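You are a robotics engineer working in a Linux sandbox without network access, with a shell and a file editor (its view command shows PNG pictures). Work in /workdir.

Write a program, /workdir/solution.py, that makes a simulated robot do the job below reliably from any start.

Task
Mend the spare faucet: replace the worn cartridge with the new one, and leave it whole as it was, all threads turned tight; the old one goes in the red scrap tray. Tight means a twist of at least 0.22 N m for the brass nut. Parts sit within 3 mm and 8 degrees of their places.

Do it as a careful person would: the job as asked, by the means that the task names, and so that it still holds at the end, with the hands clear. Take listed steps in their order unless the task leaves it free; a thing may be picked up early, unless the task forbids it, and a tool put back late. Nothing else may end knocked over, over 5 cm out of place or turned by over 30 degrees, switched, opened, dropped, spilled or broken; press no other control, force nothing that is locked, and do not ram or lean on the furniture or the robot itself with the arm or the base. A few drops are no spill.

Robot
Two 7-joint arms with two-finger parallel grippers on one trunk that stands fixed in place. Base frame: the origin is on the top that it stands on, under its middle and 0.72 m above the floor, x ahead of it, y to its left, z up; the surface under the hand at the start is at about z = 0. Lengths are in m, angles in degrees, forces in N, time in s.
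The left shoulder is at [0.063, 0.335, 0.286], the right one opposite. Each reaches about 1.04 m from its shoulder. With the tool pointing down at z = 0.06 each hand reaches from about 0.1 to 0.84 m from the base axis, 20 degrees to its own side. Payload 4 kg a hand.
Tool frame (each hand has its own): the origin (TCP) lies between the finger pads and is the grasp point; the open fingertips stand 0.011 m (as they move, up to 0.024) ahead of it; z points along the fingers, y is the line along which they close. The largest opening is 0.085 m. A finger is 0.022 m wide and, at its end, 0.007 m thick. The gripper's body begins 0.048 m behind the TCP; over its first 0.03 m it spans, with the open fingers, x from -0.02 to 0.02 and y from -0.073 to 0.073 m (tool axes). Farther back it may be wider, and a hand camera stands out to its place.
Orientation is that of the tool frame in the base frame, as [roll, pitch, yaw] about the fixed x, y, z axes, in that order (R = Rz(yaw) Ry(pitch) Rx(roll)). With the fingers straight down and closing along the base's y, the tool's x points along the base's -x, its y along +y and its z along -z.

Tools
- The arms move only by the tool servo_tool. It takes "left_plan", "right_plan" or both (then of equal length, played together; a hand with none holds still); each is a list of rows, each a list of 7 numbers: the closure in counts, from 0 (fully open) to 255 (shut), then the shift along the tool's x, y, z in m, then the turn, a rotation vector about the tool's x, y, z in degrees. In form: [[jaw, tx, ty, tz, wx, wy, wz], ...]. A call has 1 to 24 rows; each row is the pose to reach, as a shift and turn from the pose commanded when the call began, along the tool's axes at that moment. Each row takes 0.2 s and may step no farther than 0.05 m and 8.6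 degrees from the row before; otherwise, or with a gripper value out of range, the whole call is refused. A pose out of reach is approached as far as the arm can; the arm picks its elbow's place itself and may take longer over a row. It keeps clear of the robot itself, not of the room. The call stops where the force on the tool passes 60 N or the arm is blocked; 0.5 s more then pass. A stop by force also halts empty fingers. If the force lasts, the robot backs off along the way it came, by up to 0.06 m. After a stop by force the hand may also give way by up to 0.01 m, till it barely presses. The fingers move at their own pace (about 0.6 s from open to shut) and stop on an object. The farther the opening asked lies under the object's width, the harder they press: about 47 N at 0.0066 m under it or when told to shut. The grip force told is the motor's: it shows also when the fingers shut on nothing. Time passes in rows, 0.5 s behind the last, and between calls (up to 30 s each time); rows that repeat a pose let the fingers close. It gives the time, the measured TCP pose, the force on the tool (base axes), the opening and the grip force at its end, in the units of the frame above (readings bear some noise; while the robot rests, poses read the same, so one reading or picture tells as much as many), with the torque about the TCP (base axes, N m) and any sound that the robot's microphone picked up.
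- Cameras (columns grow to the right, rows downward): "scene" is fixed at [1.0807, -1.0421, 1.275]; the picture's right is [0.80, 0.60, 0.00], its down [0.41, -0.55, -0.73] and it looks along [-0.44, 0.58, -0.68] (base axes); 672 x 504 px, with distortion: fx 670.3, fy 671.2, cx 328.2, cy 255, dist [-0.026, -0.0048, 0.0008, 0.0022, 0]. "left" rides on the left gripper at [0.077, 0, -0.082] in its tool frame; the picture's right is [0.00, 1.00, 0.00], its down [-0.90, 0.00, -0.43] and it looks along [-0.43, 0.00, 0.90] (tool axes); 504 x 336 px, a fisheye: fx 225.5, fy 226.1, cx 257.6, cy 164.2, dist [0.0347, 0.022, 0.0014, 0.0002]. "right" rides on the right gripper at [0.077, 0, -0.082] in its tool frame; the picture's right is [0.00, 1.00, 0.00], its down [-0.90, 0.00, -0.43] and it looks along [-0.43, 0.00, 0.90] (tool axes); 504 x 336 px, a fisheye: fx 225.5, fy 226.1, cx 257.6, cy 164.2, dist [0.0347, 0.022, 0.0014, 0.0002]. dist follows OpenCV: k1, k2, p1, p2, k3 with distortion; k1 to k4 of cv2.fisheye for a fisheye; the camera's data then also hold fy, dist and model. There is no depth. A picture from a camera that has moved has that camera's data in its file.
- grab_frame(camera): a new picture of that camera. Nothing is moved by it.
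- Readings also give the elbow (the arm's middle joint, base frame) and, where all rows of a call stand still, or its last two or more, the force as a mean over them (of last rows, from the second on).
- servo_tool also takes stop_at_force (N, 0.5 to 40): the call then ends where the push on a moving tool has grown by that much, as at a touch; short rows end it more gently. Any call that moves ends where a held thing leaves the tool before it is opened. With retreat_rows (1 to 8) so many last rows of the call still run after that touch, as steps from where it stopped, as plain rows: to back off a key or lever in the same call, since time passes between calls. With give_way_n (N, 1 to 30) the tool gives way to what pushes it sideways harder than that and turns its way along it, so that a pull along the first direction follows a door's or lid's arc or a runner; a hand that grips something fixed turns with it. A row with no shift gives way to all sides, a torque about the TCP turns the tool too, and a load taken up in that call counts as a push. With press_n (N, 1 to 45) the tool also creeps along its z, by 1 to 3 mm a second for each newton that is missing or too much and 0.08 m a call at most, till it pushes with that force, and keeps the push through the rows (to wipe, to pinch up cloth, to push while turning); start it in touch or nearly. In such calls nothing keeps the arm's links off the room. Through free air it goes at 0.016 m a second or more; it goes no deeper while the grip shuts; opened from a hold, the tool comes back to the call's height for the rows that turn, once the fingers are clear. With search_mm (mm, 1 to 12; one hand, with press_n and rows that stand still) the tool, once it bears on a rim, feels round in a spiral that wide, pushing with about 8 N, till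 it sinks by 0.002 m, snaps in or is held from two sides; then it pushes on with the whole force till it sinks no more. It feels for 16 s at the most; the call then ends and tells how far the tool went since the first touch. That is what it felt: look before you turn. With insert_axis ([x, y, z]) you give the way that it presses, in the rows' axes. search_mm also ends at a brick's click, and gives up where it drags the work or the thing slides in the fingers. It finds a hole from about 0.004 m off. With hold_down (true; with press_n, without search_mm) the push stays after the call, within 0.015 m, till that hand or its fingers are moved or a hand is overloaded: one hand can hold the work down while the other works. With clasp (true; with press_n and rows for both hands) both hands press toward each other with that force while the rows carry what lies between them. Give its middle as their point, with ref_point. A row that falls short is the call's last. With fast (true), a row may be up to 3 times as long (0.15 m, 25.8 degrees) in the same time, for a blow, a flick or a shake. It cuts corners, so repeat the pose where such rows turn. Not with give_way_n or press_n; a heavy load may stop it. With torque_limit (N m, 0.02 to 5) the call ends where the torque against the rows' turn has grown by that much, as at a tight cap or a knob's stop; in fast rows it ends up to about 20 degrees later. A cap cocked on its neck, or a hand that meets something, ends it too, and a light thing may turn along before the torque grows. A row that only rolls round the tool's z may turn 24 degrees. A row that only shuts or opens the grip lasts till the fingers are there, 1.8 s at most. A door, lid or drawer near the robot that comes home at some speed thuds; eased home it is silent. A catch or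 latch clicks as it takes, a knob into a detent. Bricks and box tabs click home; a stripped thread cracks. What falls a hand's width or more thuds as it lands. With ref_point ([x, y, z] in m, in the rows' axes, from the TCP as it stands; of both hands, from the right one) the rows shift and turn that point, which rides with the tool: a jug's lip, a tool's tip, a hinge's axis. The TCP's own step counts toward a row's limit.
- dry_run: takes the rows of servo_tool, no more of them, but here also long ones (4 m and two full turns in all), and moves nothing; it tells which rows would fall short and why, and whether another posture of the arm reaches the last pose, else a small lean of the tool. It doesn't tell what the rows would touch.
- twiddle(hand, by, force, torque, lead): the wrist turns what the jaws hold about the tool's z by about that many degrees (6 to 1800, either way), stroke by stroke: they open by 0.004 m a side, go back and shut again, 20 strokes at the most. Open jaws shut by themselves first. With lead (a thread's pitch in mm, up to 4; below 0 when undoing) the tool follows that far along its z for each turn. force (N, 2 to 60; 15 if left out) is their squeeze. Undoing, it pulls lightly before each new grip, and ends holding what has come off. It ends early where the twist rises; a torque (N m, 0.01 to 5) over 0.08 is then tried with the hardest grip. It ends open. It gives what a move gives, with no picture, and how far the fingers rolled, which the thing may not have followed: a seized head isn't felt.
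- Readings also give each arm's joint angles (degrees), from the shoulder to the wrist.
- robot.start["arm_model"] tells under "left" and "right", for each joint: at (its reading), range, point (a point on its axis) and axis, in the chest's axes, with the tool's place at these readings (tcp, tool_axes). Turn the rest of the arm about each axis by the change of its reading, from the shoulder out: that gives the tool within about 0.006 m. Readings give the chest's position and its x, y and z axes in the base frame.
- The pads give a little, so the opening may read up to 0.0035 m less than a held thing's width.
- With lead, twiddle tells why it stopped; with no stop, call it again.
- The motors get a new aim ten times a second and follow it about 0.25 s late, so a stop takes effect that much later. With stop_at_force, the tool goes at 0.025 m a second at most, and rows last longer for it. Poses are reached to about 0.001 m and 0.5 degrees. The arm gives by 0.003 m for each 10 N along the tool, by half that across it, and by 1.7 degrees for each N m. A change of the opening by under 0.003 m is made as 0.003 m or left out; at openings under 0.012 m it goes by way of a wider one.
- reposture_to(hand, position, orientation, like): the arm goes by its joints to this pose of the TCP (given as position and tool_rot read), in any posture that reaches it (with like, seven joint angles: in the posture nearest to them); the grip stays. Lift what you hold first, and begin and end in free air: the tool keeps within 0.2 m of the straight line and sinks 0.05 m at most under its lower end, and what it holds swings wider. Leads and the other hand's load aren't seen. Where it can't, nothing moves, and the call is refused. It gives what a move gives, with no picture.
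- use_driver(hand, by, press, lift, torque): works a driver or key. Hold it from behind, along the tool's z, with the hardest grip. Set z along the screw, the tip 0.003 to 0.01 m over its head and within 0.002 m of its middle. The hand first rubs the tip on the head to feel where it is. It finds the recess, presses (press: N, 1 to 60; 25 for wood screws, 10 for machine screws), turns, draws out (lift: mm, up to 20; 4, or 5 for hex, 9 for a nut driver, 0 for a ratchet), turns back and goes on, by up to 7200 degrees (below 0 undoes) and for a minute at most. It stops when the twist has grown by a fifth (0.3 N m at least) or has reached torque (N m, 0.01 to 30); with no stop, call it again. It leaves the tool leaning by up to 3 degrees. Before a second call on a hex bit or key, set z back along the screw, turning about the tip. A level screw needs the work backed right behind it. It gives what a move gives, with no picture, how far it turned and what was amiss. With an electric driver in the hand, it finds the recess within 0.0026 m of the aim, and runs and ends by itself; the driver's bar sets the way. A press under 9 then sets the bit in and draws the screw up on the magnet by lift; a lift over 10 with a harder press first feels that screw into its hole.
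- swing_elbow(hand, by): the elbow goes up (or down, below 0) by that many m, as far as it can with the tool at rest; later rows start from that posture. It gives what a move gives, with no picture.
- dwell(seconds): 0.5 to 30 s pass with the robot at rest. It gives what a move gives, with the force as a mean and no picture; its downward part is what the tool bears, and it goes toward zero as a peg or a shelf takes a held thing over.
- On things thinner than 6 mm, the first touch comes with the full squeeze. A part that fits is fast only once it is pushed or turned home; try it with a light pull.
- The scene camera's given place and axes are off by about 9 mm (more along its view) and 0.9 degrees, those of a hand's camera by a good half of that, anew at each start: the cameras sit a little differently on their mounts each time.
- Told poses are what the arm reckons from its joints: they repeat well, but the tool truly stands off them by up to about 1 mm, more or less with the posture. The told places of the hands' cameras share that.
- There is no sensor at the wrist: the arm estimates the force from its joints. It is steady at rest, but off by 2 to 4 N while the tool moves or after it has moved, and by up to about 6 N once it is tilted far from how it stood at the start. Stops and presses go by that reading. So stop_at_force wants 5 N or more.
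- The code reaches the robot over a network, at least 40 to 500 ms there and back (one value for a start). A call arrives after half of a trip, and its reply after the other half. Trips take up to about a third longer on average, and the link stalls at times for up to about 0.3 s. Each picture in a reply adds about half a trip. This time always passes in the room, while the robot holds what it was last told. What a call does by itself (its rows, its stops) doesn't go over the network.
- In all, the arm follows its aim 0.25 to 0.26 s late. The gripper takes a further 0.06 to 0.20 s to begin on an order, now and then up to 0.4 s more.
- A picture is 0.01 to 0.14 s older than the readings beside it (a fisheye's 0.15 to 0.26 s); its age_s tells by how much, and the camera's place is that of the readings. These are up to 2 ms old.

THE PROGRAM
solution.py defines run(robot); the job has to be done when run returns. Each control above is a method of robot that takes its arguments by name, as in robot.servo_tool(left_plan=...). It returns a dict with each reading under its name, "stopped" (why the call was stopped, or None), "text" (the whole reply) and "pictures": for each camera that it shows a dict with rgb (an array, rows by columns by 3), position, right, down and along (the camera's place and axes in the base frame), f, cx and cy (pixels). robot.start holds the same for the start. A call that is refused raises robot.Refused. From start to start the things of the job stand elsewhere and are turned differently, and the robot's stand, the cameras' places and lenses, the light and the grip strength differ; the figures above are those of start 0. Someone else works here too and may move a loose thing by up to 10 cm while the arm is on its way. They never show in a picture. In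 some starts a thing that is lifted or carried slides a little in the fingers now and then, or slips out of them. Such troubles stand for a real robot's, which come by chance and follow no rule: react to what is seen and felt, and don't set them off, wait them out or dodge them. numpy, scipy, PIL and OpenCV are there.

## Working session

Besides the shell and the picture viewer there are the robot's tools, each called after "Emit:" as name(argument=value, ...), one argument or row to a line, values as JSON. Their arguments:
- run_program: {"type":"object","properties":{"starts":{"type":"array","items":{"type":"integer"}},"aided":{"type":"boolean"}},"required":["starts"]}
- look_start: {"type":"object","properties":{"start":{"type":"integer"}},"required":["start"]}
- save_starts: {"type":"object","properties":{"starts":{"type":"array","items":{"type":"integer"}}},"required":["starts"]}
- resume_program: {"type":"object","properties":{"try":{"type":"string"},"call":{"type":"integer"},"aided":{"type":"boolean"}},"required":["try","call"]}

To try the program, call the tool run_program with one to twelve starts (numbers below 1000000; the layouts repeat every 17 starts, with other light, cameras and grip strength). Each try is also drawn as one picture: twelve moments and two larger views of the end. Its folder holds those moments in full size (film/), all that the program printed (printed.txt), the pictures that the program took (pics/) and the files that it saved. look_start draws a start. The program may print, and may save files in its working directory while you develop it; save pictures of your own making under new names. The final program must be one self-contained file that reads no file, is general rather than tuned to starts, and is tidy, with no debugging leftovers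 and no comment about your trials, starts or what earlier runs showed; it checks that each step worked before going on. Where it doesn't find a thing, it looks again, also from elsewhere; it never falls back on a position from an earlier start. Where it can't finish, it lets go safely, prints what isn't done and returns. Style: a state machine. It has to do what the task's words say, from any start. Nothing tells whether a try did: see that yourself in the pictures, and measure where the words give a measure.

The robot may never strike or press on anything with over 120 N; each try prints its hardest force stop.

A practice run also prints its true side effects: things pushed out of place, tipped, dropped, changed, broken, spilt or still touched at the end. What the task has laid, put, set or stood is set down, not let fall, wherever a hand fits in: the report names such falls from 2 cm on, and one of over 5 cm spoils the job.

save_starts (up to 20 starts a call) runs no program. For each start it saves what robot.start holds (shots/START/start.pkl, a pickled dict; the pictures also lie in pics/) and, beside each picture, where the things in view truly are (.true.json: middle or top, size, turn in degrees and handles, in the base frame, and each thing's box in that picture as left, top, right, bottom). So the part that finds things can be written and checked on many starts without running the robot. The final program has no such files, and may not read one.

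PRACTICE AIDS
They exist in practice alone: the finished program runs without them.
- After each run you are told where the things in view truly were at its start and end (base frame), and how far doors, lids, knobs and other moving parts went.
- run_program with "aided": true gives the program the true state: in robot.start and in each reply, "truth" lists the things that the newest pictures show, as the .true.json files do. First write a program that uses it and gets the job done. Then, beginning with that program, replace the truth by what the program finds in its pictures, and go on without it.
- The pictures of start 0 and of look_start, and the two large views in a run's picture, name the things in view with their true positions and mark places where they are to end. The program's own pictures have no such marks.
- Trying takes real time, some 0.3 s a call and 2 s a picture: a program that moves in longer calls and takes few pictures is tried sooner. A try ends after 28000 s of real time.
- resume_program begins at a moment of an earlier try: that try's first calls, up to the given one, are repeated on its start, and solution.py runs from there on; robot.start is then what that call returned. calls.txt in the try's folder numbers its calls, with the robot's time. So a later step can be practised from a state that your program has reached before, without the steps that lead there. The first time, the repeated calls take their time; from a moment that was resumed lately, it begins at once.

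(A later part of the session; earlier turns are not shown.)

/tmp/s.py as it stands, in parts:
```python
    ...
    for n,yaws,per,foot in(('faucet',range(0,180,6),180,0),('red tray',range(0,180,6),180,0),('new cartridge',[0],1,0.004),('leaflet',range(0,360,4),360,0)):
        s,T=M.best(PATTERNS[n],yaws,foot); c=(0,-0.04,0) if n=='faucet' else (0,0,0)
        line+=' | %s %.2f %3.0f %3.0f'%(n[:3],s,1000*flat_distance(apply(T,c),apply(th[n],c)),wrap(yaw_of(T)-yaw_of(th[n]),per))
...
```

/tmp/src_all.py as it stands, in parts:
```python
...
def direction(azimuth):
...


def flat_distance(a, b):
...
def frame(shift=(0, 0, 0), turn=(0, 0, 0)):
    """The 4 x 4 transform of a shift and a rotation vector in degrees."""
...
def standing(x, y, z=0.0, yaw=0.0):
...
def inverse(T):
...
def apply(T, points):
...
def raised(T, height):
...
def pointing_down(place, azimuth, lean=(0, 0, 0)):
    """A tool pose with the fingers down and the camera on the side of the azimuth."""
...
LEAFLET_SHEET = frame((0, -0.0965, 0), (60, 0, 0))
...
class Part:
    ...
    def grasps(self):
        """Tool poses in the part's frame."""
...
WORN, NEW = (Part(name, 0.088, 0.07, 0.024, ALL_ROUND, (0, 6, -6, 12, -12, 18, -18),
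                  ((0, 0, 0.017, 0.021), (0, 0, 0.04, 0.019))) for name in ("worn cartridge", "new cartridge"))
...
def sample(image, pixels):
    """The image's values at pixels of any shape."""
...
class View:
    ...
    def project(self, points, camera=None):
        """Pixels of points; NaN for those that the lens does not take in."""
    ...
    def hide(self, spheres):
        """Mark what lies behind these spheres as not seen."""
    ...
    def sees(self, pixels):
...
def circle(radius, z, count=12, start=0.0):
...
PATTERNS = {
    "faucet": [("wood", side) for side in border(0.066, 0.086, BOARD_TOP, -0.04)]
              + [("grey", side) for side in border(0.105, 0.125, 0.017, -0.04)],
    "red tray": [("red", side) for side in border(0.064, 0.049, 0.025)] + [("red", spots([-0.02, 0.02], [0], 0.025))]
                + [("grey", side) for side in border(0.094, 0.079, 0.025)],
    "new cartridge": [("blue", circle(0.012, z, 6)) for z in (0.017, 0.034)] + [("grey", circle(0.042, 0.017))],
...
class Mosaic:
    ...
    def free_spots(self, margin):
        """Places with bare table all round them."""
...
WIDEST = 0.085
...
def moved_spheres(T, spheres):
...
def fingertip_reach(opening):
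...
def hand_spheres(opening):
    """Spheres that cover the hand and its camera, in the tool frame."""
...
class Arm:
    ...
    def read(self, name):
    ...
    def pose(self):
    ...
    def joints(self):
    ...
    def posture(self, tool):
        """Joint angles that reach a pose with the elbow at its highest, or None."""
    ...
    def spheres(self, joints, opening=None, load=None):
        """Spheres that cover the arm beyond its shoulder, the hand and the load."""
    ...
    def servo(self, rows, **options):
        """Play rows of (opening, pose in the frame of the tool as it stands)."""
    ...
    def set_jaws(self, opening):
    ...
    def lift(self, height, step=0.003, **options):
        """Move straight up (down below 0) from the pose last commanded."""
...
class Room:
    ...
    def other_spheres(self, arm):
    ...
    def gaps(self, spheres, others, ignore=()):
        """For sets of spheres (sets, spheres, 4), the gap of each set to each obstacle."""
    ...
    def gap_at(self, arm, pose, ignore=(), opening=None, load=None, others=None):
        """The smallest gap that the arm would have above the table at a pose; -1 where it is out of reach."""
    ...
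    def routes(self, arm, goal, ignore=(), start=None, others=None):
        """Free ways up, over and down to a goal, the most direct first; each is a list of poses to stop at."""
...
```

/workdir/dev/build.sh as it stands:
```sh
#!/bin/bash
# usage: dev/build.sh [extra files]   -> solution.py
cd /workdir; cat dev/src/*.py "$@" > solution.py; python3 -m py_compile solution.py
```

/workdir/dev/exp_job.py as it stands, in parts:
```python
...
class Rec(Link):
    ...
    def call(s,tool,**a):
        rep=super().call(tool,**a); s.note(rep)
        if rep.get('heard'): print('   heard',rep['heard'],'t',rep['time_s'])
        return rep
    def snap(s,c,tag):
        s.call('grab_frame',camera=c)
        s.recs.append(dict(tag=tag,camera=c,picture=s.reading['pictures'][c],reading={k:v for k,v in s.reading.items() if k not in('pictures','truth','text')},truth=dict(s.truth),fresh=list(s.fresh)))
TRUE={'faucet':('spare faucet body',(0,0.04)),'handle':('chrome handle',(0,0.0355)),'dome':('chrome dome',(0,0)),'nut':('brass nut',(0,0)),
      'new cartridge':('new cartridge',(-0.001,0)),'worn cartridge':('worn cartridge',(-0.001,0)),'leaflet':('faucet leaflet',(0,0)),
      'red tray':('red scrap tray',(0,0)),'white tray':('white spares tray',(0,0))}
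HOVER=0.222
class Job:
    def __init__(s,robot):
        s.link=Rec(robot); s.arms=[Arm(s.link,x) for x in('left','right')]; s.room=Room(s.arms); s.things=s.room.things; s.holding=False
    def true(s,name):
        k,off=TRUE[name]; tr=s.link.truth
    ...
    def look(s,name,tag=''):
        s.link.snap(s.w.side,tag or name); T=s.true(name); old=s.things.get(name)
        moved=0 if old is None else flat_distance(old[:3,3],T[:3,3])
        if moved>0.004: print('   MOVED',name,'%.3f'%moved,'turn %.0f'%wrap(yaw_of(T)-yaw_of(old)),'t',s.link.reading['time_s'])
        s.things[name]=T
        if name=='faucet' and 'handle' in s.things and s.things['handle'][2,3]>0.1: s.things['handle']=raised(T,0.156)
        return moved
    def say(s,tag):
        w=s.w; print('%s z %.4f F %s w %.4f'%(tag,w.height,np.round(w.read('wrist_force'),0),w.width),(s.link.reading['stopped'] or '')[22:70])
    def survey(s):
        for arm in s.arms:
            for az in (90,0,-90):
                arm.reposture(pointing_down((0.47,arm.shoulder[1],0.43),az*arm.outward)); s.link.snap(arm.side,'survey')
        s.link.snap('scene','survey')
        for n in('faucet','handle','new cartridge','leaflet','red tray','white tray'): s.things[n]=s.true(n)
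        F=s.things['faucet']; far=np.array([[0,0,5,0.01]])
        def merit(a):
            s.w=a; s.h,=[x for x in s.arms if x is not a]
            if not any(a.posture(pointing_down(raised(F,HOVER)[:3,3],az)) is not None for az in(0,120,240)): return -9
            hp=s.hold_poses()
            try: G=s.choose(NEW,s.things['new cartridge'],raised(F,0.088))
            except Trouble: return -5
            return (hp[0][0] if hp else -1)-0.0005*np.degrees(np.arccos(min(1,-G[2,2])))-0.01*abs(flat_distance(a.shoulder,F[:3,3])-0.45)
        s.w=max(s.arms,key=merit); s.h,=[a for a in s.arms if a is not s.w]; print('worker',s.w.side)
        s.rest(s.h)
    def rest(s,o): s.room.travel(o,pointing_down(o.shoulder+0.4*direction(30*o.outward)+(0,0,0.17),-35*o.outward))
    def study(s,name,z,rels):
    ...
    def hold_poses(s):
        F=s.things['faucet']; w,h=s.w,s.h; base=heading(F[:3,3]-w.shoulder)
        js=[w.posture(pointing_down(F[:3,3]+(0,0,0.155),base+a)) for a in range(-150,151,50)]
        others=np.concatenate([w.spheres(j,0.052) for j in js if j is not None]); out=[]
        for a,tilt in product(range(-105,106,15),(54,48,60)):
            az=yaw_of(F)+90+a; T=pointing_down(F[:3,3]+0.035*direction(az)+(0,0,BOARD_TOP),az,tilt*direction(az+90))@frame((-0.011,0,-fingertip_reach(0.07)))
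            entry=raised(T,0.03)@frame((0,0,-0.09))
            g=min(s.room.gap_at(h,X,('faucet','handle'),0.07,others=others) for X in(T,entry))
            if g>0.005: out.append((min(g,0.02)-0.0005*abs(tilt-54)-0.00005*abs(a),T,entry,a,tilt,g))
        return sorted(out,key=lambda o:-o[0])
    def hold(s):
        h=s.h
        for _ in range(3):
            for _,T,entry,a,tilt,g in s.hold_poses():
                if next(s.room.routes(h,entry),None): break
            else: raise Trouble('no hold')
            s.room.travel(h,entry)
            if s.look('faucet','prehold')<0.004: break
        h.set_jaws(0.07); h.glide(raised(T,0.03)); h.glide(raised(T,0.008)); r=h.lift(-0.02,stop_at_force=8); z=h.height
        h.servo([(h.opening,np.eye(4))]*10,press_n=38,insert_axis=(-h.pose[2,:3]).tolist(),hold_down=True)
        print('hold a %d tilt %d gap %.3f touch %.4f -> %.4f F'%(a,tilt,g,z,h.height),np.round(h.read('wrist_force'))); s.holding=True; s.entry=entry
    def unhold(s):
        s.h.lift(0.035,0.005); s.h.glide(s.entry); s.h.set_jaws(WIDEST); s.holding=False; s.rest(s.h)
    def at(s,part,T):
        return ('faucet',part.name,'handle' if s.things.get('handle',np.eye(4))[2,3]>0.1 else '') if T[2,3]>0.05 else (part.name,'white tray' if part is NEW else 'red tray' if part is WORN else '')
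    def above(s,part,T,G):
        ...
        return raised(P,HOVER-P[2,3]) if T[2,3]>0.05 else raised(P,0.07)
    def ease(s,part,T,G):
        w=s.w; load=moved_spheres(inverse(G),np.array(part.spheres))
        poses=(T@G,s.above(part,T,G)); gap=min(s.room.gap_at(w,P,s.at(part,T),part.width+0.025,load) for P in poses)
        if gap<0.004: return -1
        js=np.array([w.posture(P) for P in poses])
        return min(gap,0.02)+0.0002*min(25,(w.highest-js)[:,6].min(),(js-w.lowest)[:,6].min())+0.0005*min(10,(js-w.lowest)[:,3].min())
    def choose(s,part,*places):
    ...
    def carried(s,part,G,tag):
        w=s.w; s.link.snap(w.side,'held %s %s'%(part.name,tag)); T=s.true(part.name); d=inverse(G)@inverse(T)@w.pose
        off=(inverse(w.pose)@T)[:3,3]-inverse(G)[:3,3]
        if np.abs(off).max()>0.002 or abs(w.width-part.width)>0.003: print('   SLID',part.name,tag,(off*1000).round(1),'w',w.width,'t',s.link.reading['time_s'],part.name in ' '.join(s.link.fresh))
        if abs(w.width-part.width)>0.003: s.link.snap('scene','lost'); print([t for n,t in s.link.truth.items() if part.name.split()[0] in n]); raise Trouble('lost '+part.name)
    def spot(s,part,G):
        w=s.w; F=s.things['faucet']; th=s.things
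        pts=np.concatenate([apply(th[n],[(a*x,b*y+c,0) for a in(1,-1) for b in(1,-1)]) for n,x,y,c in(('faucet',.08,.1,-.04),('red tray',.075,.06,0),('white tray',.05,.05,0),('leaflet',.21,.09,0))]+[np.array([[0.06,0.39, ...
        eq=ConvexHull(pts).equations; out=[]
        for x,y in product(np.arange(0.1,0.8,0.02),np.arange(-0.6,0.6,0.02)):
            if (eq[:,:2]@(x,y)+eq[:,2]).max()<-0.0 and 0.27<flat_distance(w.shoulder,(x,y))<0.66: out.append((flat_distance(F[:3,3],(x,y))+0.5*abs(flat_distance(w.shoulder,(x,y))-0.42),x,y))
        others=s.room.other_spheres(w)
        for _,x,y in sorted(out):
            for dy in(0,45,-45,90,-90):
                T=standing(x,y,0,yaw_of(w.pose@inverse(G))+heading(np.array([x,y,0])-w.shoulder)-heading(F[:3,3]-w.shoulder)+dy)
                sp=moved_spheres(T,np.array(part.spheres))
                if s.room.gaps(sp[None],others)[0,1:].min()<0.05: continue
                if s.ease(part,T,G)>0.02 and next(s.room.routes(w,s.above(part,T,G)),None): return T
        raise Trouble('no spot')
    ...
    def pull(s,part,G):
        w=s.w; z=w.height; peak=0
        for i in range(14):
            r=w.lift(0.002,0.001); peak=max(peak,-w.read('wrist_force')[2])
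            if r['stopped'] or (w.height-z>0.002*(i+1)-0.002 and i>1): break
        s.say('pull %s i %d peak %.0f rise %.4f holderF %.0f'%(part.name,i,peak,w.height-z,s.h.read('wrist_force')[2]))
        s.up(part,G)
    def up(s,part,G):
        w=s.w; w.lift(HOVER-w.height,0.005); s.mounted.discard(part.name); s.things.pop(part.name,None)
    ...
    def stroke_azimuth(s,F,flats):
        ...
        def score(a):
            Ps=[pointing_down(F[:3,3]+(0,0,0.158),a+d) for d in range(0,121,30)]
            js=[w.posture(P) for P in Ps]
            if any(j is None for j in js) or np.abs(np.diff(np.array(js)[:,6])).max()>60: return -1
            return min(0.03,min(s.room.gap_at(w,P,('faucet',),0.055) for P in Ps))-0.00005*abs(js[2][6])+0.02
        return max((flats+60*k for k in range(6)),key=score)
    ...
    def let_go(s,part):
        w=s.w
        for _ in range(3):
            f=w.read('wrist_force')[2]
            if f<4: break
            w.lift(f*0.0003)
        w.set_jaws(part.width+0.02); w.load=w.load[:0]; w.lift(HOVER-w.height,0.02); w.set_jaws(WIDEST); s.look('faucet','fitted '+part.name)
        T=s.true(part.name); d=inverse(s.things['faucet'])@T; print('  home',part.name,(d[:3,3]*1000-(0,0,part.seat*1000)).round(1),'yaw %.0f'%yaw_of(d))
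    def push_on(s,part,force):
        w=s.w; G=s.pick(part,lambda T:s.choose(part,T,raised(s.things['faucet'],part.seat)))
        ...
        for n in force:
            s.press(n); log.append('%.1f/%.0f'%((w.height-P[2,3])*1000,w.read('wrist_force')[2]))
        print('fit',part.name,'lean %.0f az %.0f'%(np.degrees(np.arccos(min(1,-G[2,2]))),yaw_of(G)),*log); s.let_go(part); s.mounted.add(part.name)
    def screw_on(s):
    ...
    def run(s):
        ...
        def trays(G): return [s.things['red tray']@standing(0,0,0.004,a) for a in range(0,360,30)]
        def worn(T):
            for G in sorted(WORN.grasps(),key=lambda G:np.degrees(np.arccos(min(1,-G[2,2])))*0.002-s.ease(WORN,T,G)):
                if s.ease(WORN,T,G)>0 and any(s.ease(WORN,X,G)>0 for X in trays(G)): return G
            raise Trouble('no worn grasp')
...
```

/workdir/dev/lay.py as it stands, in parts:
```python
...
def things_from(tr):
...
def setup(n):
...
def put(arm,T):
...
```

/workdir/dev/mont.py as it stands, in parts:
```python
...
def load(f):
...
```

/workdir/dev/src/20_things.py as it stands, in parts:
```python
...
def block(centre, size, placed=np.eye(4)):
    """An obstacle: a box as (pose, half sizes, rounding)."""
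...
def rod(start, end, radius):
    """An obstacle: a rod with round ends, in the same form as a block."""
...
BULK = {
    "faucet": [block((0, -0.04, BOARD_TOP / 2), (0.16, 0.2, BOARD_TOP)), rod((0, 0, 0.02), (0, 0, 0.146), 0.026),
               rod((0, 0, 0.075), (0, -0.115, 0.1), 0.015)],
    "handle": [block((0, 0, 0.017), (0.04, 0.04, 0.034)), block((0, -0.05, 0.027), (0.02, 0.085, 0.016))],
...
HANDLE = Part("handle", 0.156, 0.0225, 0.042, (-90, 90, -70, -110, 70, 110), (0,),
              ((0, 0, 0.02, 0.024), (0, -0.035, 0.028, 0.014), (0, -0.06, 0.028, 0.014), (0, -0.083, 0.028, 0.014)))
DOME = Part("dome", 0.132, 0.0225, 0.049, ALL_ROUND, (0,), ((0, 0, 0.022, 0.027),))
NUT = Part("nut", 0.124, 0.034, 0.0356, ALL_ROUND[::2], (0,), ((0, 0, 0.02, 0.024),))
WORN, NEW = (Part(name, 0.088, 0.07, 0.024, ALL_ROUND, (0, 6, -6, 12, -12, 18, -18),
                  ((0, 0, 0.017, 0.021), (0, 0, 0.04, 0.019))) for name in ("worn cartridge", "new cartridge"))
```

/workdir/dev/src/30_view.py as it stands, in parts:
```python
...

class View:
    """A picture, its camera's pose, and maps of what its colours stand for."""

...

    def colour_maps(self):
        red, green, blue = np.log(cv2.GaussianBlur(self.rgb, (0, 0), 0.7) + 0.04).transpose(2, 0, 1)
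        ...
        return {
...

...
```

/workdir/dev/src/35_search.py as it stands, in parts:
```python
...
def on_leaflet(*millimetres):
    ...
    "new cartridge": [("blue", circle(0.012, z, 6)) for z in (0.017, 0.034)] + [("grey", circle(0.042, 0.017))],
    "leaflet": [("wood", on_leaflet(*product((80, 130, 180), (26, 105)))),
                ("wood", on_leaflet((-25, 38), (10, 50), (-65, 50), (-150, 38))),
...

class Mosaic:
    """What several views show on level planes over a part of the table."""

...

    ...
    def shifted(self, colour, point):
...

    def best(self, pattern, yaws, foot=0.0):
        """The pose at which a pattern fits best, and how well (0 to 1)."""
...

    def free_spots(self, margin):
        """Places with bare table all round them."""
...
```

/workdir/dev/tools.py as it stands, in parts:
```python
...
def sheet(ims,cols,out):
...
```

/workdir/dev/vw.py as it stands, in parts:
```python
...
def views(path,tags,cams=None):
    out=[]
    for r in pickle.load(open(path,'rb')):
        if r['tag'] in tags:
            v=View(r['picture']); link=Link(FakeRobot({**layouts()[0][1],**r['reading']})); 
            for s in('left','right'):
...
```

View /tmp/a.png

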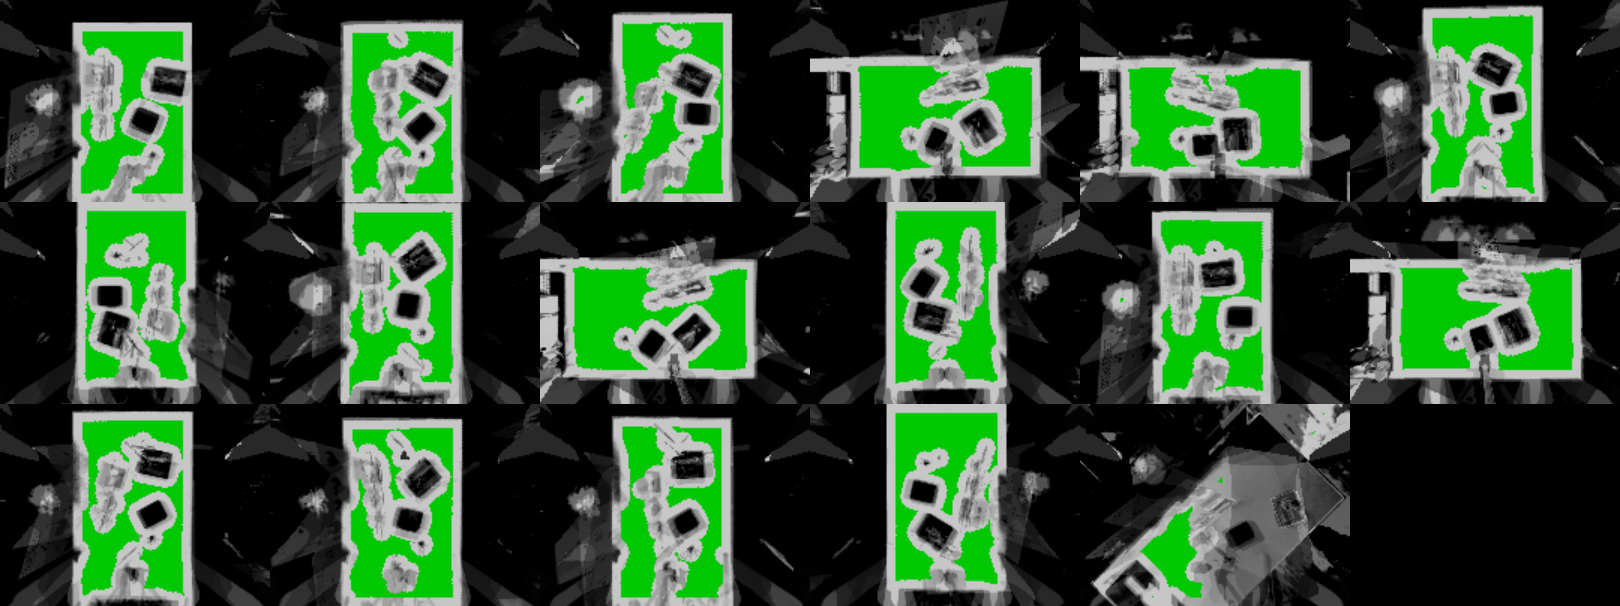

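```bash
cd /workdir; python3 dev/vw.py 025_start116; cat > /tmp/l.py <<'E'
import sys,time; sys.path.insert(0,'/workdir/dev')
from vw import *
ims=[]
for d in ('023_start100','025_start111','025_start116'):
    V=views('/workdir/runs/'+d+'/recs.pkl',('survey',)); th=things_from(V[-1].rec['truth']); L=th['leaflet']@LEAFLET_SHEET
    u,v=np.meshgrid(np.arange(-0.24,0.24,0.001),np.arange(0.33,-0.02,-0.001)); P=apply(L,np.dstack([u,v,0*u]))
    best=sorted(V,key=lambda w:-(w.sees(w.project(P)).mean()*((w.camera[:3,3]-apply(L,(0,0.15,0)))@L[:3,2])/np.linalg.norm(w.camera[:3,3]-apply(L,(0,0.15,0)))))
    for w in best[:3]:
        p=w.project(P); im=(sample(w.rgb,p)*130*w.sees(p)[...,None]).clip(0,255).astype(np.uint8); im[sample(w.maps['wood'],p)>0.5]//=np.uint8([2,1,2])
        for c,pts in PATTERNS['leaflet']:
            for q in apply(inverse(LEAFLET_SHEET),pts): cv2.circle(im,(int((q[0]+0.24)*1000),int((0.33-q[1])*1000)),3,(255,0,0) if c=='wood' else (0,0,255),-1)
        ims.append(im)
sheet(ims,3,'/tmp/b.png')
E
python3 /tmp/l.py
```

```text
(no output)
```

View /tmp/a.png

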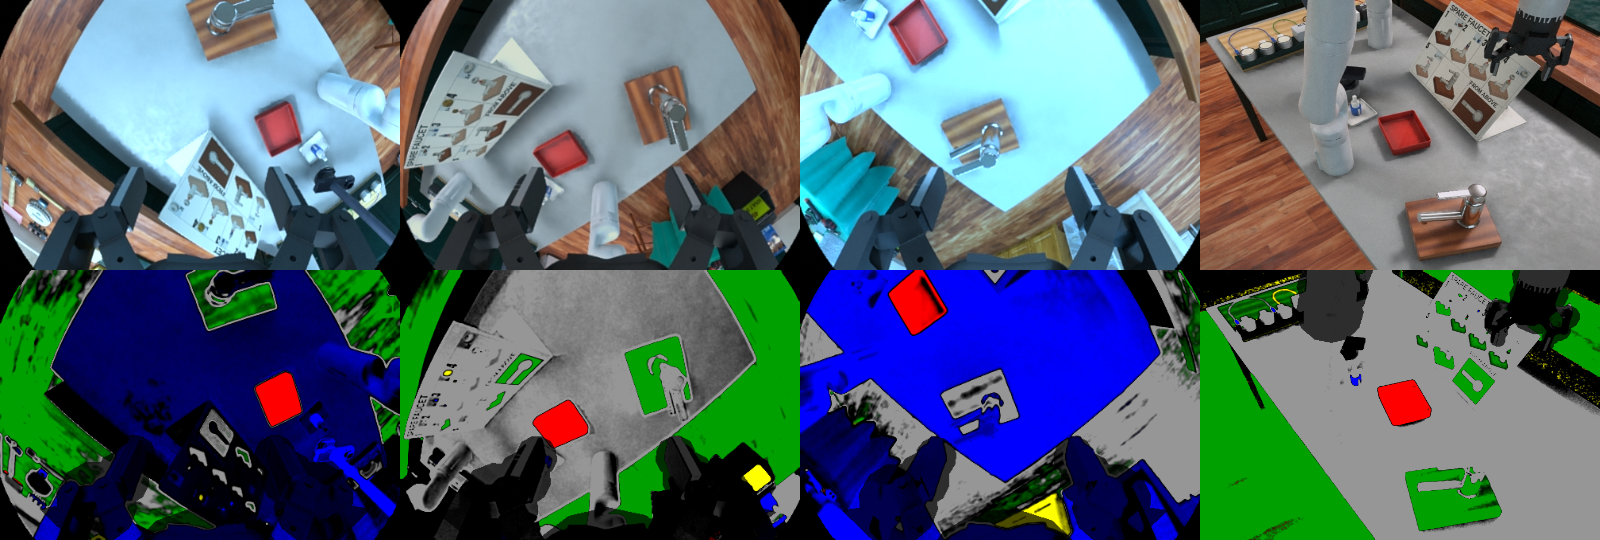

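View /tmp/b.png

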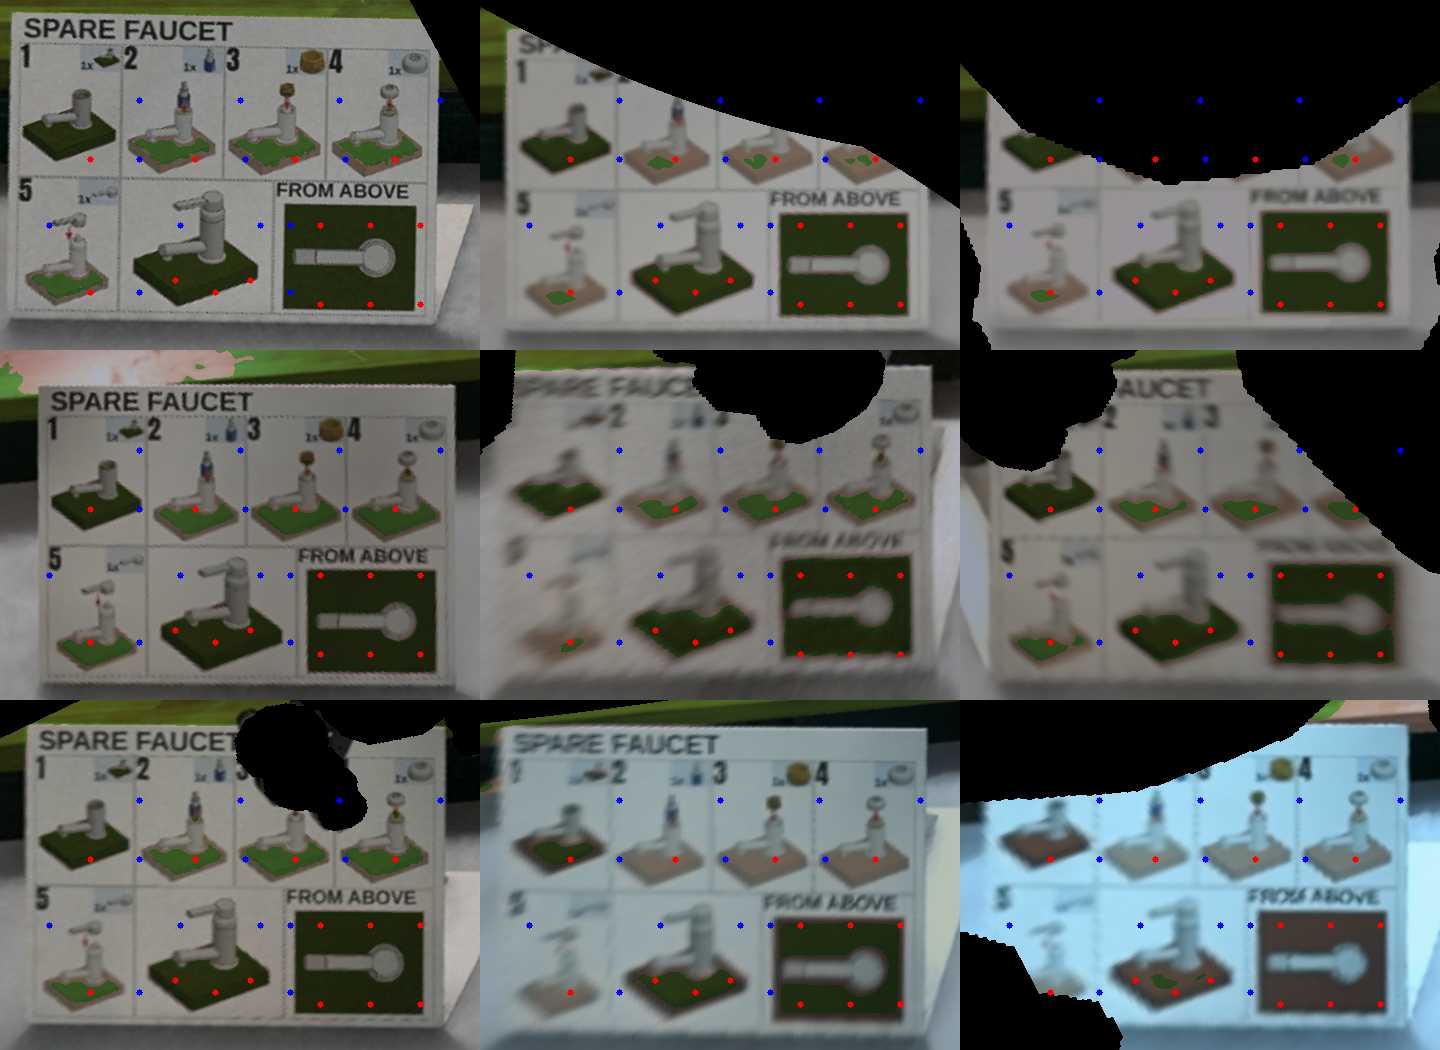

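```bash
cd /workdir; cat > /tmp/t.py <<'E'
import sys,time; sys.path.insert(0,'/workdir/dev')
from vw import *
def mode(rgb):
    im=cv2.blur(rgb.astype(np.float32),(5,5))[::3,::3].reshape(-1,3); im=im[(im.max(1)>70)&(im.max(1)<250)]
    l=np.log(im+1); c=np.c_[l[:,0]-l[:,1],l[:,2]-l[:,1]]
    H,ex,ey=np.histogram2d(*c.T,bins=100,range=[[-0.5,0.5]]*2); H=cv2.GaussianBlur(H,(0,0),1.5); i,j=np.unravel_index(H.argmax(),H.shape)
    t=np.array([ex[i],ey[j]])+0.005; near=np.linalg.norm(c-t,axis=1)<0.04
    return t,np.median(im[near].mean(1)),near.sum()/(rgb.size/27)
for d in sorted(glob.glob('/workdir/runs/02[35]_start1*'))[::2]:
    R=pickle.load(open(d+'/recs.pkl','rb')); line=d[-3:]
    for cam_ in('left','right','scene'):
        ms=[mode(r['picture']['rgb']) for r in R if r['camera']==cam_]; t=np.array([m[0] for m in ms])
        line+=' | %s %s..%s L %d..%d share %.2f'%(cam_[0],(t.min(0)*100).round().astype(int),(t.max(0)*100).round().astype(int),min(m[1] for m in ms),max(m[1] for m in ms),min(m[2] for m in ms))
    print(line)
E
python3 /tmp/t.py
```

```text
100 | l [-2 -6]..[-1 -4] L 173..184 share 0.26 | r [-2 -4]..[-2 -3] L 188..221 share 0.18 | s [-1 -6]..[-1 -6] L 146..149 share 0.49
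102 | l [  3 -10]..[ 3 -9] L 183..203 share 0.27 | r [ -2 -10]..[ 0 -8] L 177..224 share 0.16 | s [-1 -8]..[-1 -8] L 183..187 share 0.38
104 | l [ 5 -8]..[ 6 -6] L 132..150 share 0.33 | r [ 7 -8]..[ 7 -8] L 140..149 share 0.30 | s [ 6 -9]..[ 6 -9] L 149..150 share 0.35
106 | l [-1 -8]..[ 2 -6] L 97..113 share 0.19 | r [ 5 -8]..[ 6 -8] L 127..150 share 0.20 | s [ 0 -6]..[ 0 -6] L 121..121 share 0.26
108 | l [  4 -10]..[ 6 -8] L 124..149 share 0.36 | r [ 2 -9]..[ 3 -9] L 136..141 share 0.24 | s [ 5 -9]..[ 5 -9] L 134..135 share 0.37
110 | l [  6 -12]..[  6 -10] L 164..186 share 0.28 | r [ 8 -9]..[ 8 -9] L 168..187 share 0.28 | s [ 4 -8]..[ 5 -8] L 179..180 share 0.45
112 | l [ 3 -8]..[ 4 -6] L 150..197 share 0.25 | r [-2 -6]..[-1 -4] L 162..192 share 0.21 | s [-2 -2]..[-2 -2] L 202..208 share 0.35
114 | l [-1 -8]..[ 0 -8] L 147..158 share 0.28 | r [-1 -8]..[ 3 -6] L 141..176 share 0.26 | s [ 0 -8]..[ 0 -8] L 150..154 share 0.38
116 | l [-2 -4]..[-1 -4] L 162..179 share 0.19 | r [-34  12]..[-34  12] L 175..191 share 0.33 | s [ 0 -4]..[ 0 -4] L 139..140 share 0.41
```

```bash
cd /workdir; python3 - <<'E'
p='dev/src/30_view.py'; s=open(p).read()
a=s.index('class View:'); b=s.index('    def colour_maps')
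s=s[:a]+'''def tints(rgb):
    """The brightness of the well exposed pixels, and their log ratios of red and of blue to green."""
    pixels = cv2.blur(rgb.astype(np.float32), (5, 5))[::3, ::3].reshape(-1, 3) + 1
    pixels = pixels[(pixels.max(axis=1) > 60) & (pixels.max(axis=1) < 252)]
    return pixels[:, 1], np.log(pixels[:, ::2] / pixels[:, 1:2])


def commonest_tint(rgb):
    """The tint of the grey table, which shows the camera's colour cast."""
    counts, edges, _ = np.histogram2d(*tints(rgb)[1].T, bins=120, range=[(-0.6, 0.6)] * 2)
    counts = cv2.GaussianBlur(counts, (0, 0), 1.5)
    return edges[list(np.unravel_index(counts.argmax(), counts.shape))] + 0.005


class View:
    """A picture, its camera's pose, and maps of what its colours stand for."""

    def __init__(self, picture, cast):
        self.picture = picture
        self.told = frame(picture["position"])
        self.told[:3, :3] = Rotation.from_matrix(np.c_[picture["right"], picture["down"], picture["along"]]).as_matrix()
        self.camera = self.told
        self.clear = np.ones(picture["rgb"].shape[:2], np.float32)
        brightness, tint = tints(picture["rgb"])
        neutral = brightness[np.linalg.norm(tint - cast, axis=1) < 0.05]
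        table = np.exp([cast[0], 0, cast[1]]) * (np.median(neutral) if len(neutral) > 200 else 170)
        self.rgb = (picture["rgb"] / table).astype(np.float32)
        self.maps = self.colour_maps()

'''+s[b:]
open(p,'w').write(s)
p='dev/src/35_search.py'; s=open(p).read()
a=s.index('    "leaflet": [("wood"'); b=s.index('class Mosaic')
s=s[:a]+'''    "leaflet": [("wood", on_leaflet(*product((80, 130, 180), (v,)))) for v in (28, 104)]
               + [("wood", on_leaflet((-50, 45), (-20, 45), (10, 45))), ("wood", on_leaflet((-170, 185), (-145, 185))),
                  ("grey", on_leaflet((110, 66), (150, 66))), ("grey", on_leaflet((52, 28), (52, 66), (48, 104))),
                  ("grey", on_leaflet((-100, 28), (-100, 66), (-60, 104))), ("grey", on_leaflet((-190, 104), (-100, 104))),
                  ("grey", on_leaflet(*product((-100, 0, 100, 190), (230,)))),
                  ("grey", on_leaflet(*product((-40, 40, 130), (0,))))],
}


'''+s[b:]
a=s.index('    def best('); b=s.index('    def free_spots')
s=s[:a]+'''    def scores(self, pattern, foot, yaw):
        """For each cell, how well a pattern fits there (0 to 1)."""
        groups = [np.mean([self.shifted(colour, point) for point in apply(standing(0, 0, foot, yaw), points)], axis=0)
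                  for colour, points in pattern]
        return np.exp(np.mean(np.log(np.array(groups) + 0.02), axis=0))

'''+s[b:]
s+='''

def best_match(mosaics, pattern, yaws, foot=0.0):
    """The pose at which a pattern fits best, and how well; of several mosaics, those that show it count."""
    found = -1.0, None
    for yaw in yaws:
        scores = np.sum([mosaic.scores(pattern, foot, yaw) ** 4 for mosaic in mosaics], axis=0) ** 0.25
        i, j = np.unravel_index(scores.argmax(), scores.shape)
        if scores[i, j] > found[0]:
            found = float(scores[i, j]), standing(mosaics[0].xs[i], mosaics[0].ys[j], foot, yaw)
    return found
'''
open(p,'w').write(s)
p='dev/vw.py'; s=open(p).read()
s=s.replace("    out=[]\n    for r in pickle.load(open(path,'rb')):\n","    out=[]; R=pickle.load(open(path,'rb')); cast={c:np.median([commonest_tint(r['picture']['rgb']) for r in R if r['camera']==c and r['tag']=='survey'],axis=0) for c in('left','right','scene')}\n    for r in R:\n").replace("View(r['picture'])","View(r['picture'],cast[r['camera']])")
s=s.replace("if r['tag'] in tags:","if any(r['tag'].startswith(t) for t in tags):")
open(p,'w').write(s)
p='/tmp/s.py'; s=open(p).read()
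s=s.replace("M.best(PATTERNS[n],yaws,foot)","best_match([M] if n!='leaflet' else [Mosaic([v],(-0.25,-0.9),(1.1,0.9),0.01) for v in V],PATTERNS[n],yaws,foot)")
open(p,'w').write(s)
E
python3 /tmp/s.py
```

```text
100 | fau 0.92   3  -2 | red 0.94   4  -1 | new 0.64  11   0 | lea 1.21  14   2 2.3s
101 | fau 0.92   4  -1 | red 0.92   3  -1 | new 0.58  12   0 | lea 1.15   5   2 2.4s
102 | fau 0.93   1  -5 | red 0.95   8   3 | new 0.63   5  -0 | lea 1.14  16   0 2.3s
103 | fau 0.82  11   3 | red 0.87   3   5 | new 0.68  10   0 | lea 1.21  17   2 2.3s
104 | fau 0.86  10   2 | red 0.90  13   1 | new 0.55  19   0 | lea 1.03   7   1 2.3s
105 | fau 0.91   2  -3 | red 0.97   2   3 | new 0.55   5   0 | lea 1.19   4  -1 2.3s
106 | fau 0.85  13  -1 | red 0.91   5  -6 | new 0.51   5   0 | lea 1.01  21   2 2.3s
107 | fau 0.88   5   1 | red 0.90   5  -2 | new 0.48   9   0 | lea 1.16   4   1 2.3s
108 | fau 0.91   4  -1 | red 0.95   8   6 | new 0.48  11   0 | lea 1.13  12   0 2.3s
109 | fau 0.95   6   2 | red 0.97   4   3 | new 0.60   6   0 | lea 1.05  14   0 2.3s
110 | fau 0.90   4   0 | red 0.94   4   1 | new 0.50  12   0 | lea 1.09  19  -1 2.5s
111 | fau 0.91   3  -5 | red 0.94   5  -1 | new 0.52  14  -0 | lea 1.22   4   0 2.4s
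112 | fau 0.87  14   0 | red 0.97   9   1 | new 0.49  23   0 | lea 1.14  12   2 2.4s
113 | fau 0.91   4  -5 | red 0.93   1   2 | new 0.66   7   0 | lea 1.15   3   2 2.4s
114 | fau 0.96   7  -3 | red 0.91   5  -1 | new 0.62  12   0 | lea 1.23   7   0 2.5s
115 | fau 0.95   3   2 | red 0.99   3   1 | new 0.55   0   0 | lea 1.12  12   6 2.5s
116 | fau 0.93   5  -3 | red 0.96   3   2 | new 0.66   7   0 | lea 1.21   4   0 2.5s
```

```bash
cd /workdir; python3 - <<'E'
p='dev/exp_job.py'; s=open(p).read()
s=s.replace("""fresh=list(s.fresh)))
""","""fresh=list(s.fresh)))
    def view(s,c,arms):
        pic=s.reading['pictures'][c]; v=View(pic,commonest_tint(pic['rgb']))
        for a in arms:
            S=a.spheres(a.joints)
            if a.side==c: S=hand_spheres(a.opening); S=moved_spheres(a.pose,S[(np.abs(S[:,0])<0.03)&(S[:,2]>-0.08)])
            v.hide(S)
        return v
""")
s=s.replace("    def survey(s):\n","    def survey(s):\n        V=[]\n").replace("s.link.snap(arm.side,'survey')\n","s.link.snap(arm.side,'survey'); V.append(s.link.view(arm.side,s.arms))\n")
s=s.replace("s.link.snap('scene','survey')\n","s.link.snap('scene','survey'); V.append(s.link.view('scene',s.arms)); s.free=Mosaic(V,(-0.25,-0.9),(1.1,0.9),0.01).free_spots(0.07)\n        for a in s.arms: s.rest(a)\n")
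s=s.replace("        s.rest(s.h)\n    def rest","    def rest")
a=s.index("        pts=np.concatenate"); b=s.index("        others=s.room.other_spheres(w)\n        for _,x,y")
s=s[:a]+'''        out=[(flat_distance(F[:3,3],p)+0.5*abs(flat_distance(w.shoulder,p)-0.42),*p[:2]) for p in s.free[::3] if 0.27<flat_distance(w.shoulder,p)<0.66]
'''+s[b:]
s=s.replace("                if s.room.gaps(sp[None],others)[0,1:].min()<0.05: continue","                if s.room.gaps(sp[None],others)[0,1:].min()<0.05 or any(np.linalg.norm(s.free[:,:2]-c[:2],axis=1).min()>0.03 for c in sp): continue")
a=s.index("        w=s.w; z=w.height; peak=0"); b=s.index("        s.up(part,G)\n")
s=s[:a]+'''        w=s.w; z=w.height; r=w.lift(0.036,0.0015)
        s.say('pull %s rise %.4f %s'%(part.name,w.height-z,r.get('heard')))
'''+s[b:]
s=s.replace("        if rep.get('heard'): print('   heard',rep['heard'],'t',rep['time_s'])\n","        if rep.get('heard') and rep['heard']!='pop': print('   heard',rep['heard'],'t',rep['time_s'])\n")
s=s.replace("np.abs(off).max()>0.002","np.abs(off).max()>0.0025")
open(p,'w').write(s)
E
dev/build.sh dev/exp_job.py
```

```text
(no output)
```

Emit:
run_program(
  starts=[119,120,123],
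  aided=true,
)

```text
start 119: the program ran to its end; ended at 300 s after 146 calls; force stops 0; side effects: fct body is still touched; picture: runs/028_start119/film.png
truly, at the start (base frame, m): spare faucet body middle [0.559, -0.135, 0.066], turned -25.0 degrees; new cartridge middle [0.165, -0.122, 0.045], turned 6.0 degrees; chrome dome middle [0.576, -0.098, 0.143], turned -25.0 degrees; chrome handle middle [0.561, -0.13, 0.173], turned -25.0 degrees; fct scrap top [0.343, -0.167, 0.004], turned 87.0 degrees; faucet leaflet middle [0.364, 0.235, 0.133], turned -20.0 degrees; red scrap tray middle [0.343, -0.167, 0.018], turned 87.0 degrees
truly, at the end (base frame, m): spare faucet body middle [0.56, -0.133, 0.066], turned -26.0 degrees; new cartridge middle [0.165, -0.122, 0.045], turned 6.0 degrees; brass nut middle [0.25, 0.09, 0.011], turned -82.0 degrees; chrome dome middle [0.7, 0.191, 0.011], turned 2.0 degrees; chrome handle middle [0.662, 0.073, 0.017], turned 38.0 degrees; worn cartridge middle [0.578, -0.098, 0.129], turned -26.0 degrees; fct scrap top [0.343, -0.167, 0.004], turned 87.0 degrees; faucet leaflet middle [0.364, 0.235, 0.133], turned -20.0 degrees; red scrap tray middle [0.343, -0.167, 0.018], turned 87.0 degrees; white spares tray middle [0.164, -0.123, 0.006], turned 6.0 degrees
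truly, parts that move: first nail slides from 0 (shut) to 17 (open) mm: 0 at the start, 0 to 0 on the way, 0 at the end
worker left
hold a 105 tilt 54 gap 0.006 touch 0.0526 -> 0.0513 F [-6. -4. 36.]
pull handle rise 0.0004 None z 0.1796 F [1. 0. 0.] w 0.0419 t hand): the arm was blocked; the commanded pose
  set handle dz 0.0015 at [0.64 0.1 ]
pull dome rise 0.0354 pop z 0.1911 F [-1. -0. -1.] w 0.0504 
  set dome dz 0.0013 at [0.7  0.19]
unscrew 9 0.0/-5 0.0/-7 0.0/-4 4.5/-0
  set nut dz -0.0003 at [0.25 0.09]
TROUBLE no worn grasp

start 120: the program ran to its end; ended at 100 s after 32 calls; force stops 0; side effects: fct body is still touched; picture: runs/028_start120/film.png
truly, at the start (base frame, m): spare faucet body middle [0.253, -0.237, 0.066], turned -57.0 degrees; new cartridge middle [0.18, 0.22, 0.045], turned -94.0 degrees; chrome dome middle [0.286, -0.215, 0.143], turned -57.0 degrees; chrome handle middle [0.257, -0.234, 0.173], turned -57.0 degrees; fct scrap top [0.158, 0.052, 0.004], turned -23.0 degrees; faucet leaflet middle [0.549, -0.047, 0.133], turned -78.0 degrees
truly, at the end (base frame, m): spare faucet body middle [0.253, -0.237, 0.066], turned -57.0 degrees; new cartridge middle [0.18, 0.22, 0.045], turned -94.0 degrees; chrome dome middle [0.286, -0.215, 0.143], turned -57.0 degrees; chrome handle middle [0.257, -0.234, 0.173], turned -57.0 degrees; fct scrap top [0.158, 0.052, 0.004], turned -23.0 degrees; faucet leaflet middle [0.549, -0.047, 0.133], turned -78.0 degrees; red scrap tray middle [0.158, 0.052, 0.018], turned -23.0 degrees; white spares tray middle [0.18, 0.221, 0.006], turned -94.0 degrees
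worker right
hold a 30 tilt 54 gap 0.021 touch 0.0523 -> 0.0514 F [-2.  7. 37.]
TROUBLE the right arm was stopped: stopped (left hand): the held thing left the tool; the commanded pose is now the measured one

start 123: the program ran to its end; ended at 380 s after 180 calls; force stops 0; side effects: fct new is still touched; picture: runs/028_start123/film.png
truly, at the start (base frame, m): spare faucet body middle [0.249, 0.138, 0.066], turned -107.0 degrees; new cartridge middle [0.735, 0.121, 0.045], turned -159.0 degrees; chrome dome middle [0.288, 0.126, 0.143], turned -107.0 degrees; chrome handle middle [0.254, 0.137, 0.173], turned -107.0 degrees; fct scrap top [0.471, 0.165, 0.004], turned -90.0 degrees; faucet leaflet middle [0.441, -0.201, 0.133], turned 170.0 degrees; red scrap tray middle [0.471, 0.165, 0.018], turned -90.0 degrees
truly, at the end (base frame, m): spare faucet body middle [0.249, 0.139, 0.066], turned -107.0 degrees; new cartridge middle [0.735, 0.121, 0.115], turned -159.0 degrees; brass nut middle [0.56, 0.309, 0.011], turned -67.0 degrees; chrome dome middle [0.12, -0.09, 0.011], turned -102.0 degrees; chrome handle middle [0.309, 0.298, 0.017], turned -121.0 degrees; worn cartridge middle [0.471, 0.164, 0.045], turned -91.0 degrees; fct scrap top [0.471, 0.165, 0.004], turned -90.0 degrees; white spares tray middle [0.736, 0.121, 0.006], turned -159.0 degrees; red scrap tray middle [0.471, 0.165, 0.018], turned -90.0 degrees; pine drawer box middle [0.27, -0.77, 0.179], turned 180.0 degrees; faucet leaflet middle [0.441, -0.201, 0.133], turned 170.0 degrees
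worker left
hold a -15 tilt 54 gap 0.020 touch 0.0525 -> 0.0496 F [-2. -1. 32.]
pull handle rise 0.0362 pop z 0.2147 F [-1.  1.  1.] w 0.0420 
  set handle dz 0.0003 at [0.34 0.28]
pull dome rise 0.0360 pop z 0.1909 F [-1. -1.  0.] w 0.0504 
  set dome dz 0.0002 at [ 0.12 -0.09]
unscrew 9 0.0/-10 0.1/-10 0.0/-9 3.8/-1
  set nut dz -0.0002 at [0.56 0.31]
pull worn cartridge rise 0.0390 None z 0.1974 F [-0. -1.  0.] w 0.0240 
  set worn cartridge dz 0.0006 at [0.47 0.16]
TROUBLE the left arm has no free way
```

```bash
cd /workdir; tail -8 runs/028_start120/calls.txt; cat > /tmp/f.py <<'E'
import sys; sys.path.insert(0,'/workdir/dev')
from lay import *
exec(open('/workdir/dev/exp_job.py').read())
def job(n,i):
    link,arms,room=setup(n); j=Job.__new__(Job); j.link,j.arms,j.room,j.things=link,arms,room,room.things
    j.w,j.h=arms[i],arms[1-i]
    for o in arms: put(o,pointing_down(o.shoulder+0.4*direction(30*o.outward)+(0,0,0.17),-35*o.outward))
    return j
j=job(0,1); F=j.things['faucet']; C=j.things['new cartridge']
print([(round(j.ease(NEW,C,G),3),round(j.ease(NEW,raised(F,0.088),G),3)) for G in NEW.grasps() if j.ease(NEW,C,G)>0])
print([j.w.posture(pointing_down(raised(F,HOVER)[:3,3],az)) for az in(0,120,240)], j.hold_poses()[0][0])
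j=job(4,0); F=j.things['faucet']; C=j.things['new cartridge']; del j.things['handle']
G=j.choose(NEW,C,raised(F,0.088)); w=j.w; put(w,j.above(NEW,C,G)); print(w.joints.round(),G.round(2)); del j.things['new cartridge']
w.opening=0; w.load=moved_spheres(inverse(G),np.array(NEW.spheres)); goal=j.above(NEW,raised(F,0.088),G); print(w.posture(goal).round())
print(list(j.things)); print(j.room.gaps(w.spheres(w.posture(goal))[None],j.room.other_spheres(w)).round(3))
print(len(list(j.room.routes(w,goal))))
E
python3 /tmp/f.py
```

```text
25 87.3 s reposture_to
26 87.6 s grab_frame
27 89.3 s servo_tool
28 91.5 s servo_tool
29 93.1 s servo_tool
30 95.1 s servo_tool
31 98.4 s servo_tool
32 99.8 s reposture_to
[(0.03, 0.03), (0.03, 0.03), (0.03, 0.03), (0.03, 0.03), (0.03, 0.03), (0.03, 0.03), (np.float64(0.026), np.float64(0.026)), (np.float64(0.027), np.float64(0.03)), (0.03, 0.03), (0.03, 0.03), (0.03, 0.03), (0.03, 0.03), (0.03, 0.03), (0.03, 0.03), (0.03, 0.03), (np.float64(0.028), 0.03), (np.float64(0.025), np.float64(0.026)), (np.float64(0.026), np.float64(0.029)), (np.float64(0.029), 0.03), (0.03, 0.03), (0.03, 0.03), (0.03, 0.03), (0.03, 0.03), (0.03, 0.03), (0.03, 0.03), (np.float64(0.029), 0.03), (0.03, 0.03), (np.float64(0.027), 0.03), (np.float64(0.025), np.float64(0.029)), (np.float64(0.027), 0.03), (np.float64(0.029), 0.03), (np.float64(0.029), 0.03)]
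[array([24.14922594, 38.57733445,  0.        , 66.76658175,  0.        ,
       74.65608379, 24.14922594]), array([ 24.14922594,  38.57733445,   0.        ,  66.76658175,
         0.        ,  74.65608379, -95.85077406]), array([ 24.14922594,  38.57733445,   0.        ,  66.76658175,
         0.        ,  74.65608379, 144.14922594])] 0.017
[-17.  69.   0.  18.   0.  93. 142.] [[ 1.    0.    0.    0.  ]
 [ 0.   -1.    0.    0.  ]
 [ 0.    0.   -1.    0.07]
 [ 0.    0.    0.    1.  ]]
[-42.   6.   0. 118.   0.  57.  65.]
['leaflet', 'faucet', 'white tray', 'red tray']
[[ 0.148  0.265  0.222  0.257  0.253  0.064  0.35   0.232  0.252  0.114
  -0.024  0.056  0.395  0.161  0.377]]
0
```

```bash
cd /workdir; python3 - <<'E'
p='dev/src/20_things.py'; s=open(p).read()
s=s.replace("rod((0, 0, 0.02), (0, 0, 0.146), 0.026),\n","block((0, 0, 0.083), (0.046, 0.046, 0.098)),\n")
open(p,'w').write(s)
p='dev/exp_job.py'; s=open(p).read()
s=s.replace("0.035*direction(az)","0.036*direction(az)").replace("fingertip_reach(0.07)","fingertip_reach(WIDEST)").replace("('faucet','handle'),0.07,others","s.stack(),others").replace("h.set_jaws(0.07); ","").replace(" s.h.set_jaws(WIDEST);","")
s=s.replace("return ('faucet',part.name,'handle' if s.things.get('handle',np.eye(4))[2,3]>0.1 else '') if T[2,3]>0.05","return s.stack() if T[2,3]>0.05")
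s=s.replace("    def at(s,part,T):","    def stack(s): return ('faucet',*s.mounted)\n    def at(s,part,T):")
s=s.replace("        if name=='faucet' and 'handle' in s.things and s.things['handle'][2,3]>0.1: s.things['handle']=raised(T,0.156)\n","        if name=='faucet': s.restack()\n")
s=s.replace("    def say(s,tag):","    def restack(s):\n        for p in(HANDLE,DOME,NUT,WORN,NEW):\n            if p.name in s.mounted: s.things[p.name]=raised(s.things['faucet'],p.seat)\n    def say(s,tag):")
s=s.replace("        F=s.things['faucet']; far=","        s.restack(); F=s.things['faucet']; far=")
s=s.replace("            return (hp[0][0]","            print(a.side,hp[0][0] if hp else None,G[2,2])\n            return (hp[0][0]")
s=s.replace("            except Trouble: return -5","            except Trouble: print(a.side,'no grasp'); return -5")
s=s.replace("def ease(s,part,T,G):","def ease(s,part,T,G,alone=False):").replace("part.width+0.025,load) for P in poses)","part.width+0.025,load,np.array([[0,0,5,0.01]]) if alone else None) for P in poses)")
s=s.replace("any(s.ease(WORN,X,G)>0 for X in trays(G))","any(s.ease(WORN,X,G,True)>0 for X in trays(G))")
s=s.replace("s.room.gap_at(w,P,('faucet',),0.055)","s.room.gap_at(w,P,s.stack(),0.055)")
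s=s.replace("free_spots(0.07)","free_spots(0.05)").replace("[0,1:].min()<0.05 or","[0,1:].min()<0.04 or")
s=s.replace("s.let_go(part); s.mounted.add(part.name)","s.let_go(part)").replace("w.set_jaws(WIDEST); s.look('faucet','fitted '","w.set_jaws(WIDEST); s.mounted.add(part.name); s.look('faucet','fitted '")
s=s.replace("""        w=s.w; z=w.height; r=w.lift(0.036,0.0015)
        s.say('pull %s rise %.4f %s'%(part.name,w.height-z,r.get('heard')))
""","""        w=s.w; z=w.height; log=[]
        for n in range(6,46,4):
            r=w.servo([(w.opening,np.eye(4))]*5,press_n=n,insert_axis=(w.pose[2,:3]).tolist()); log.append('%d:%.1f/%.0f'%(n,(w.height-z)*1000,w.read('wrist_force')[2]))
            if r['stopped'] or w.height-z>0.012: break
        s.say('pull %s %s %s'%(part.name,' '.join(log[-3:]),r.get('heard')))
""")
open(p,'w').write(s)
p='/tmp/f.py'; s=open(p).read()
E
dev/build.sh dev/exp_job.py
```

```text
(no output)
```

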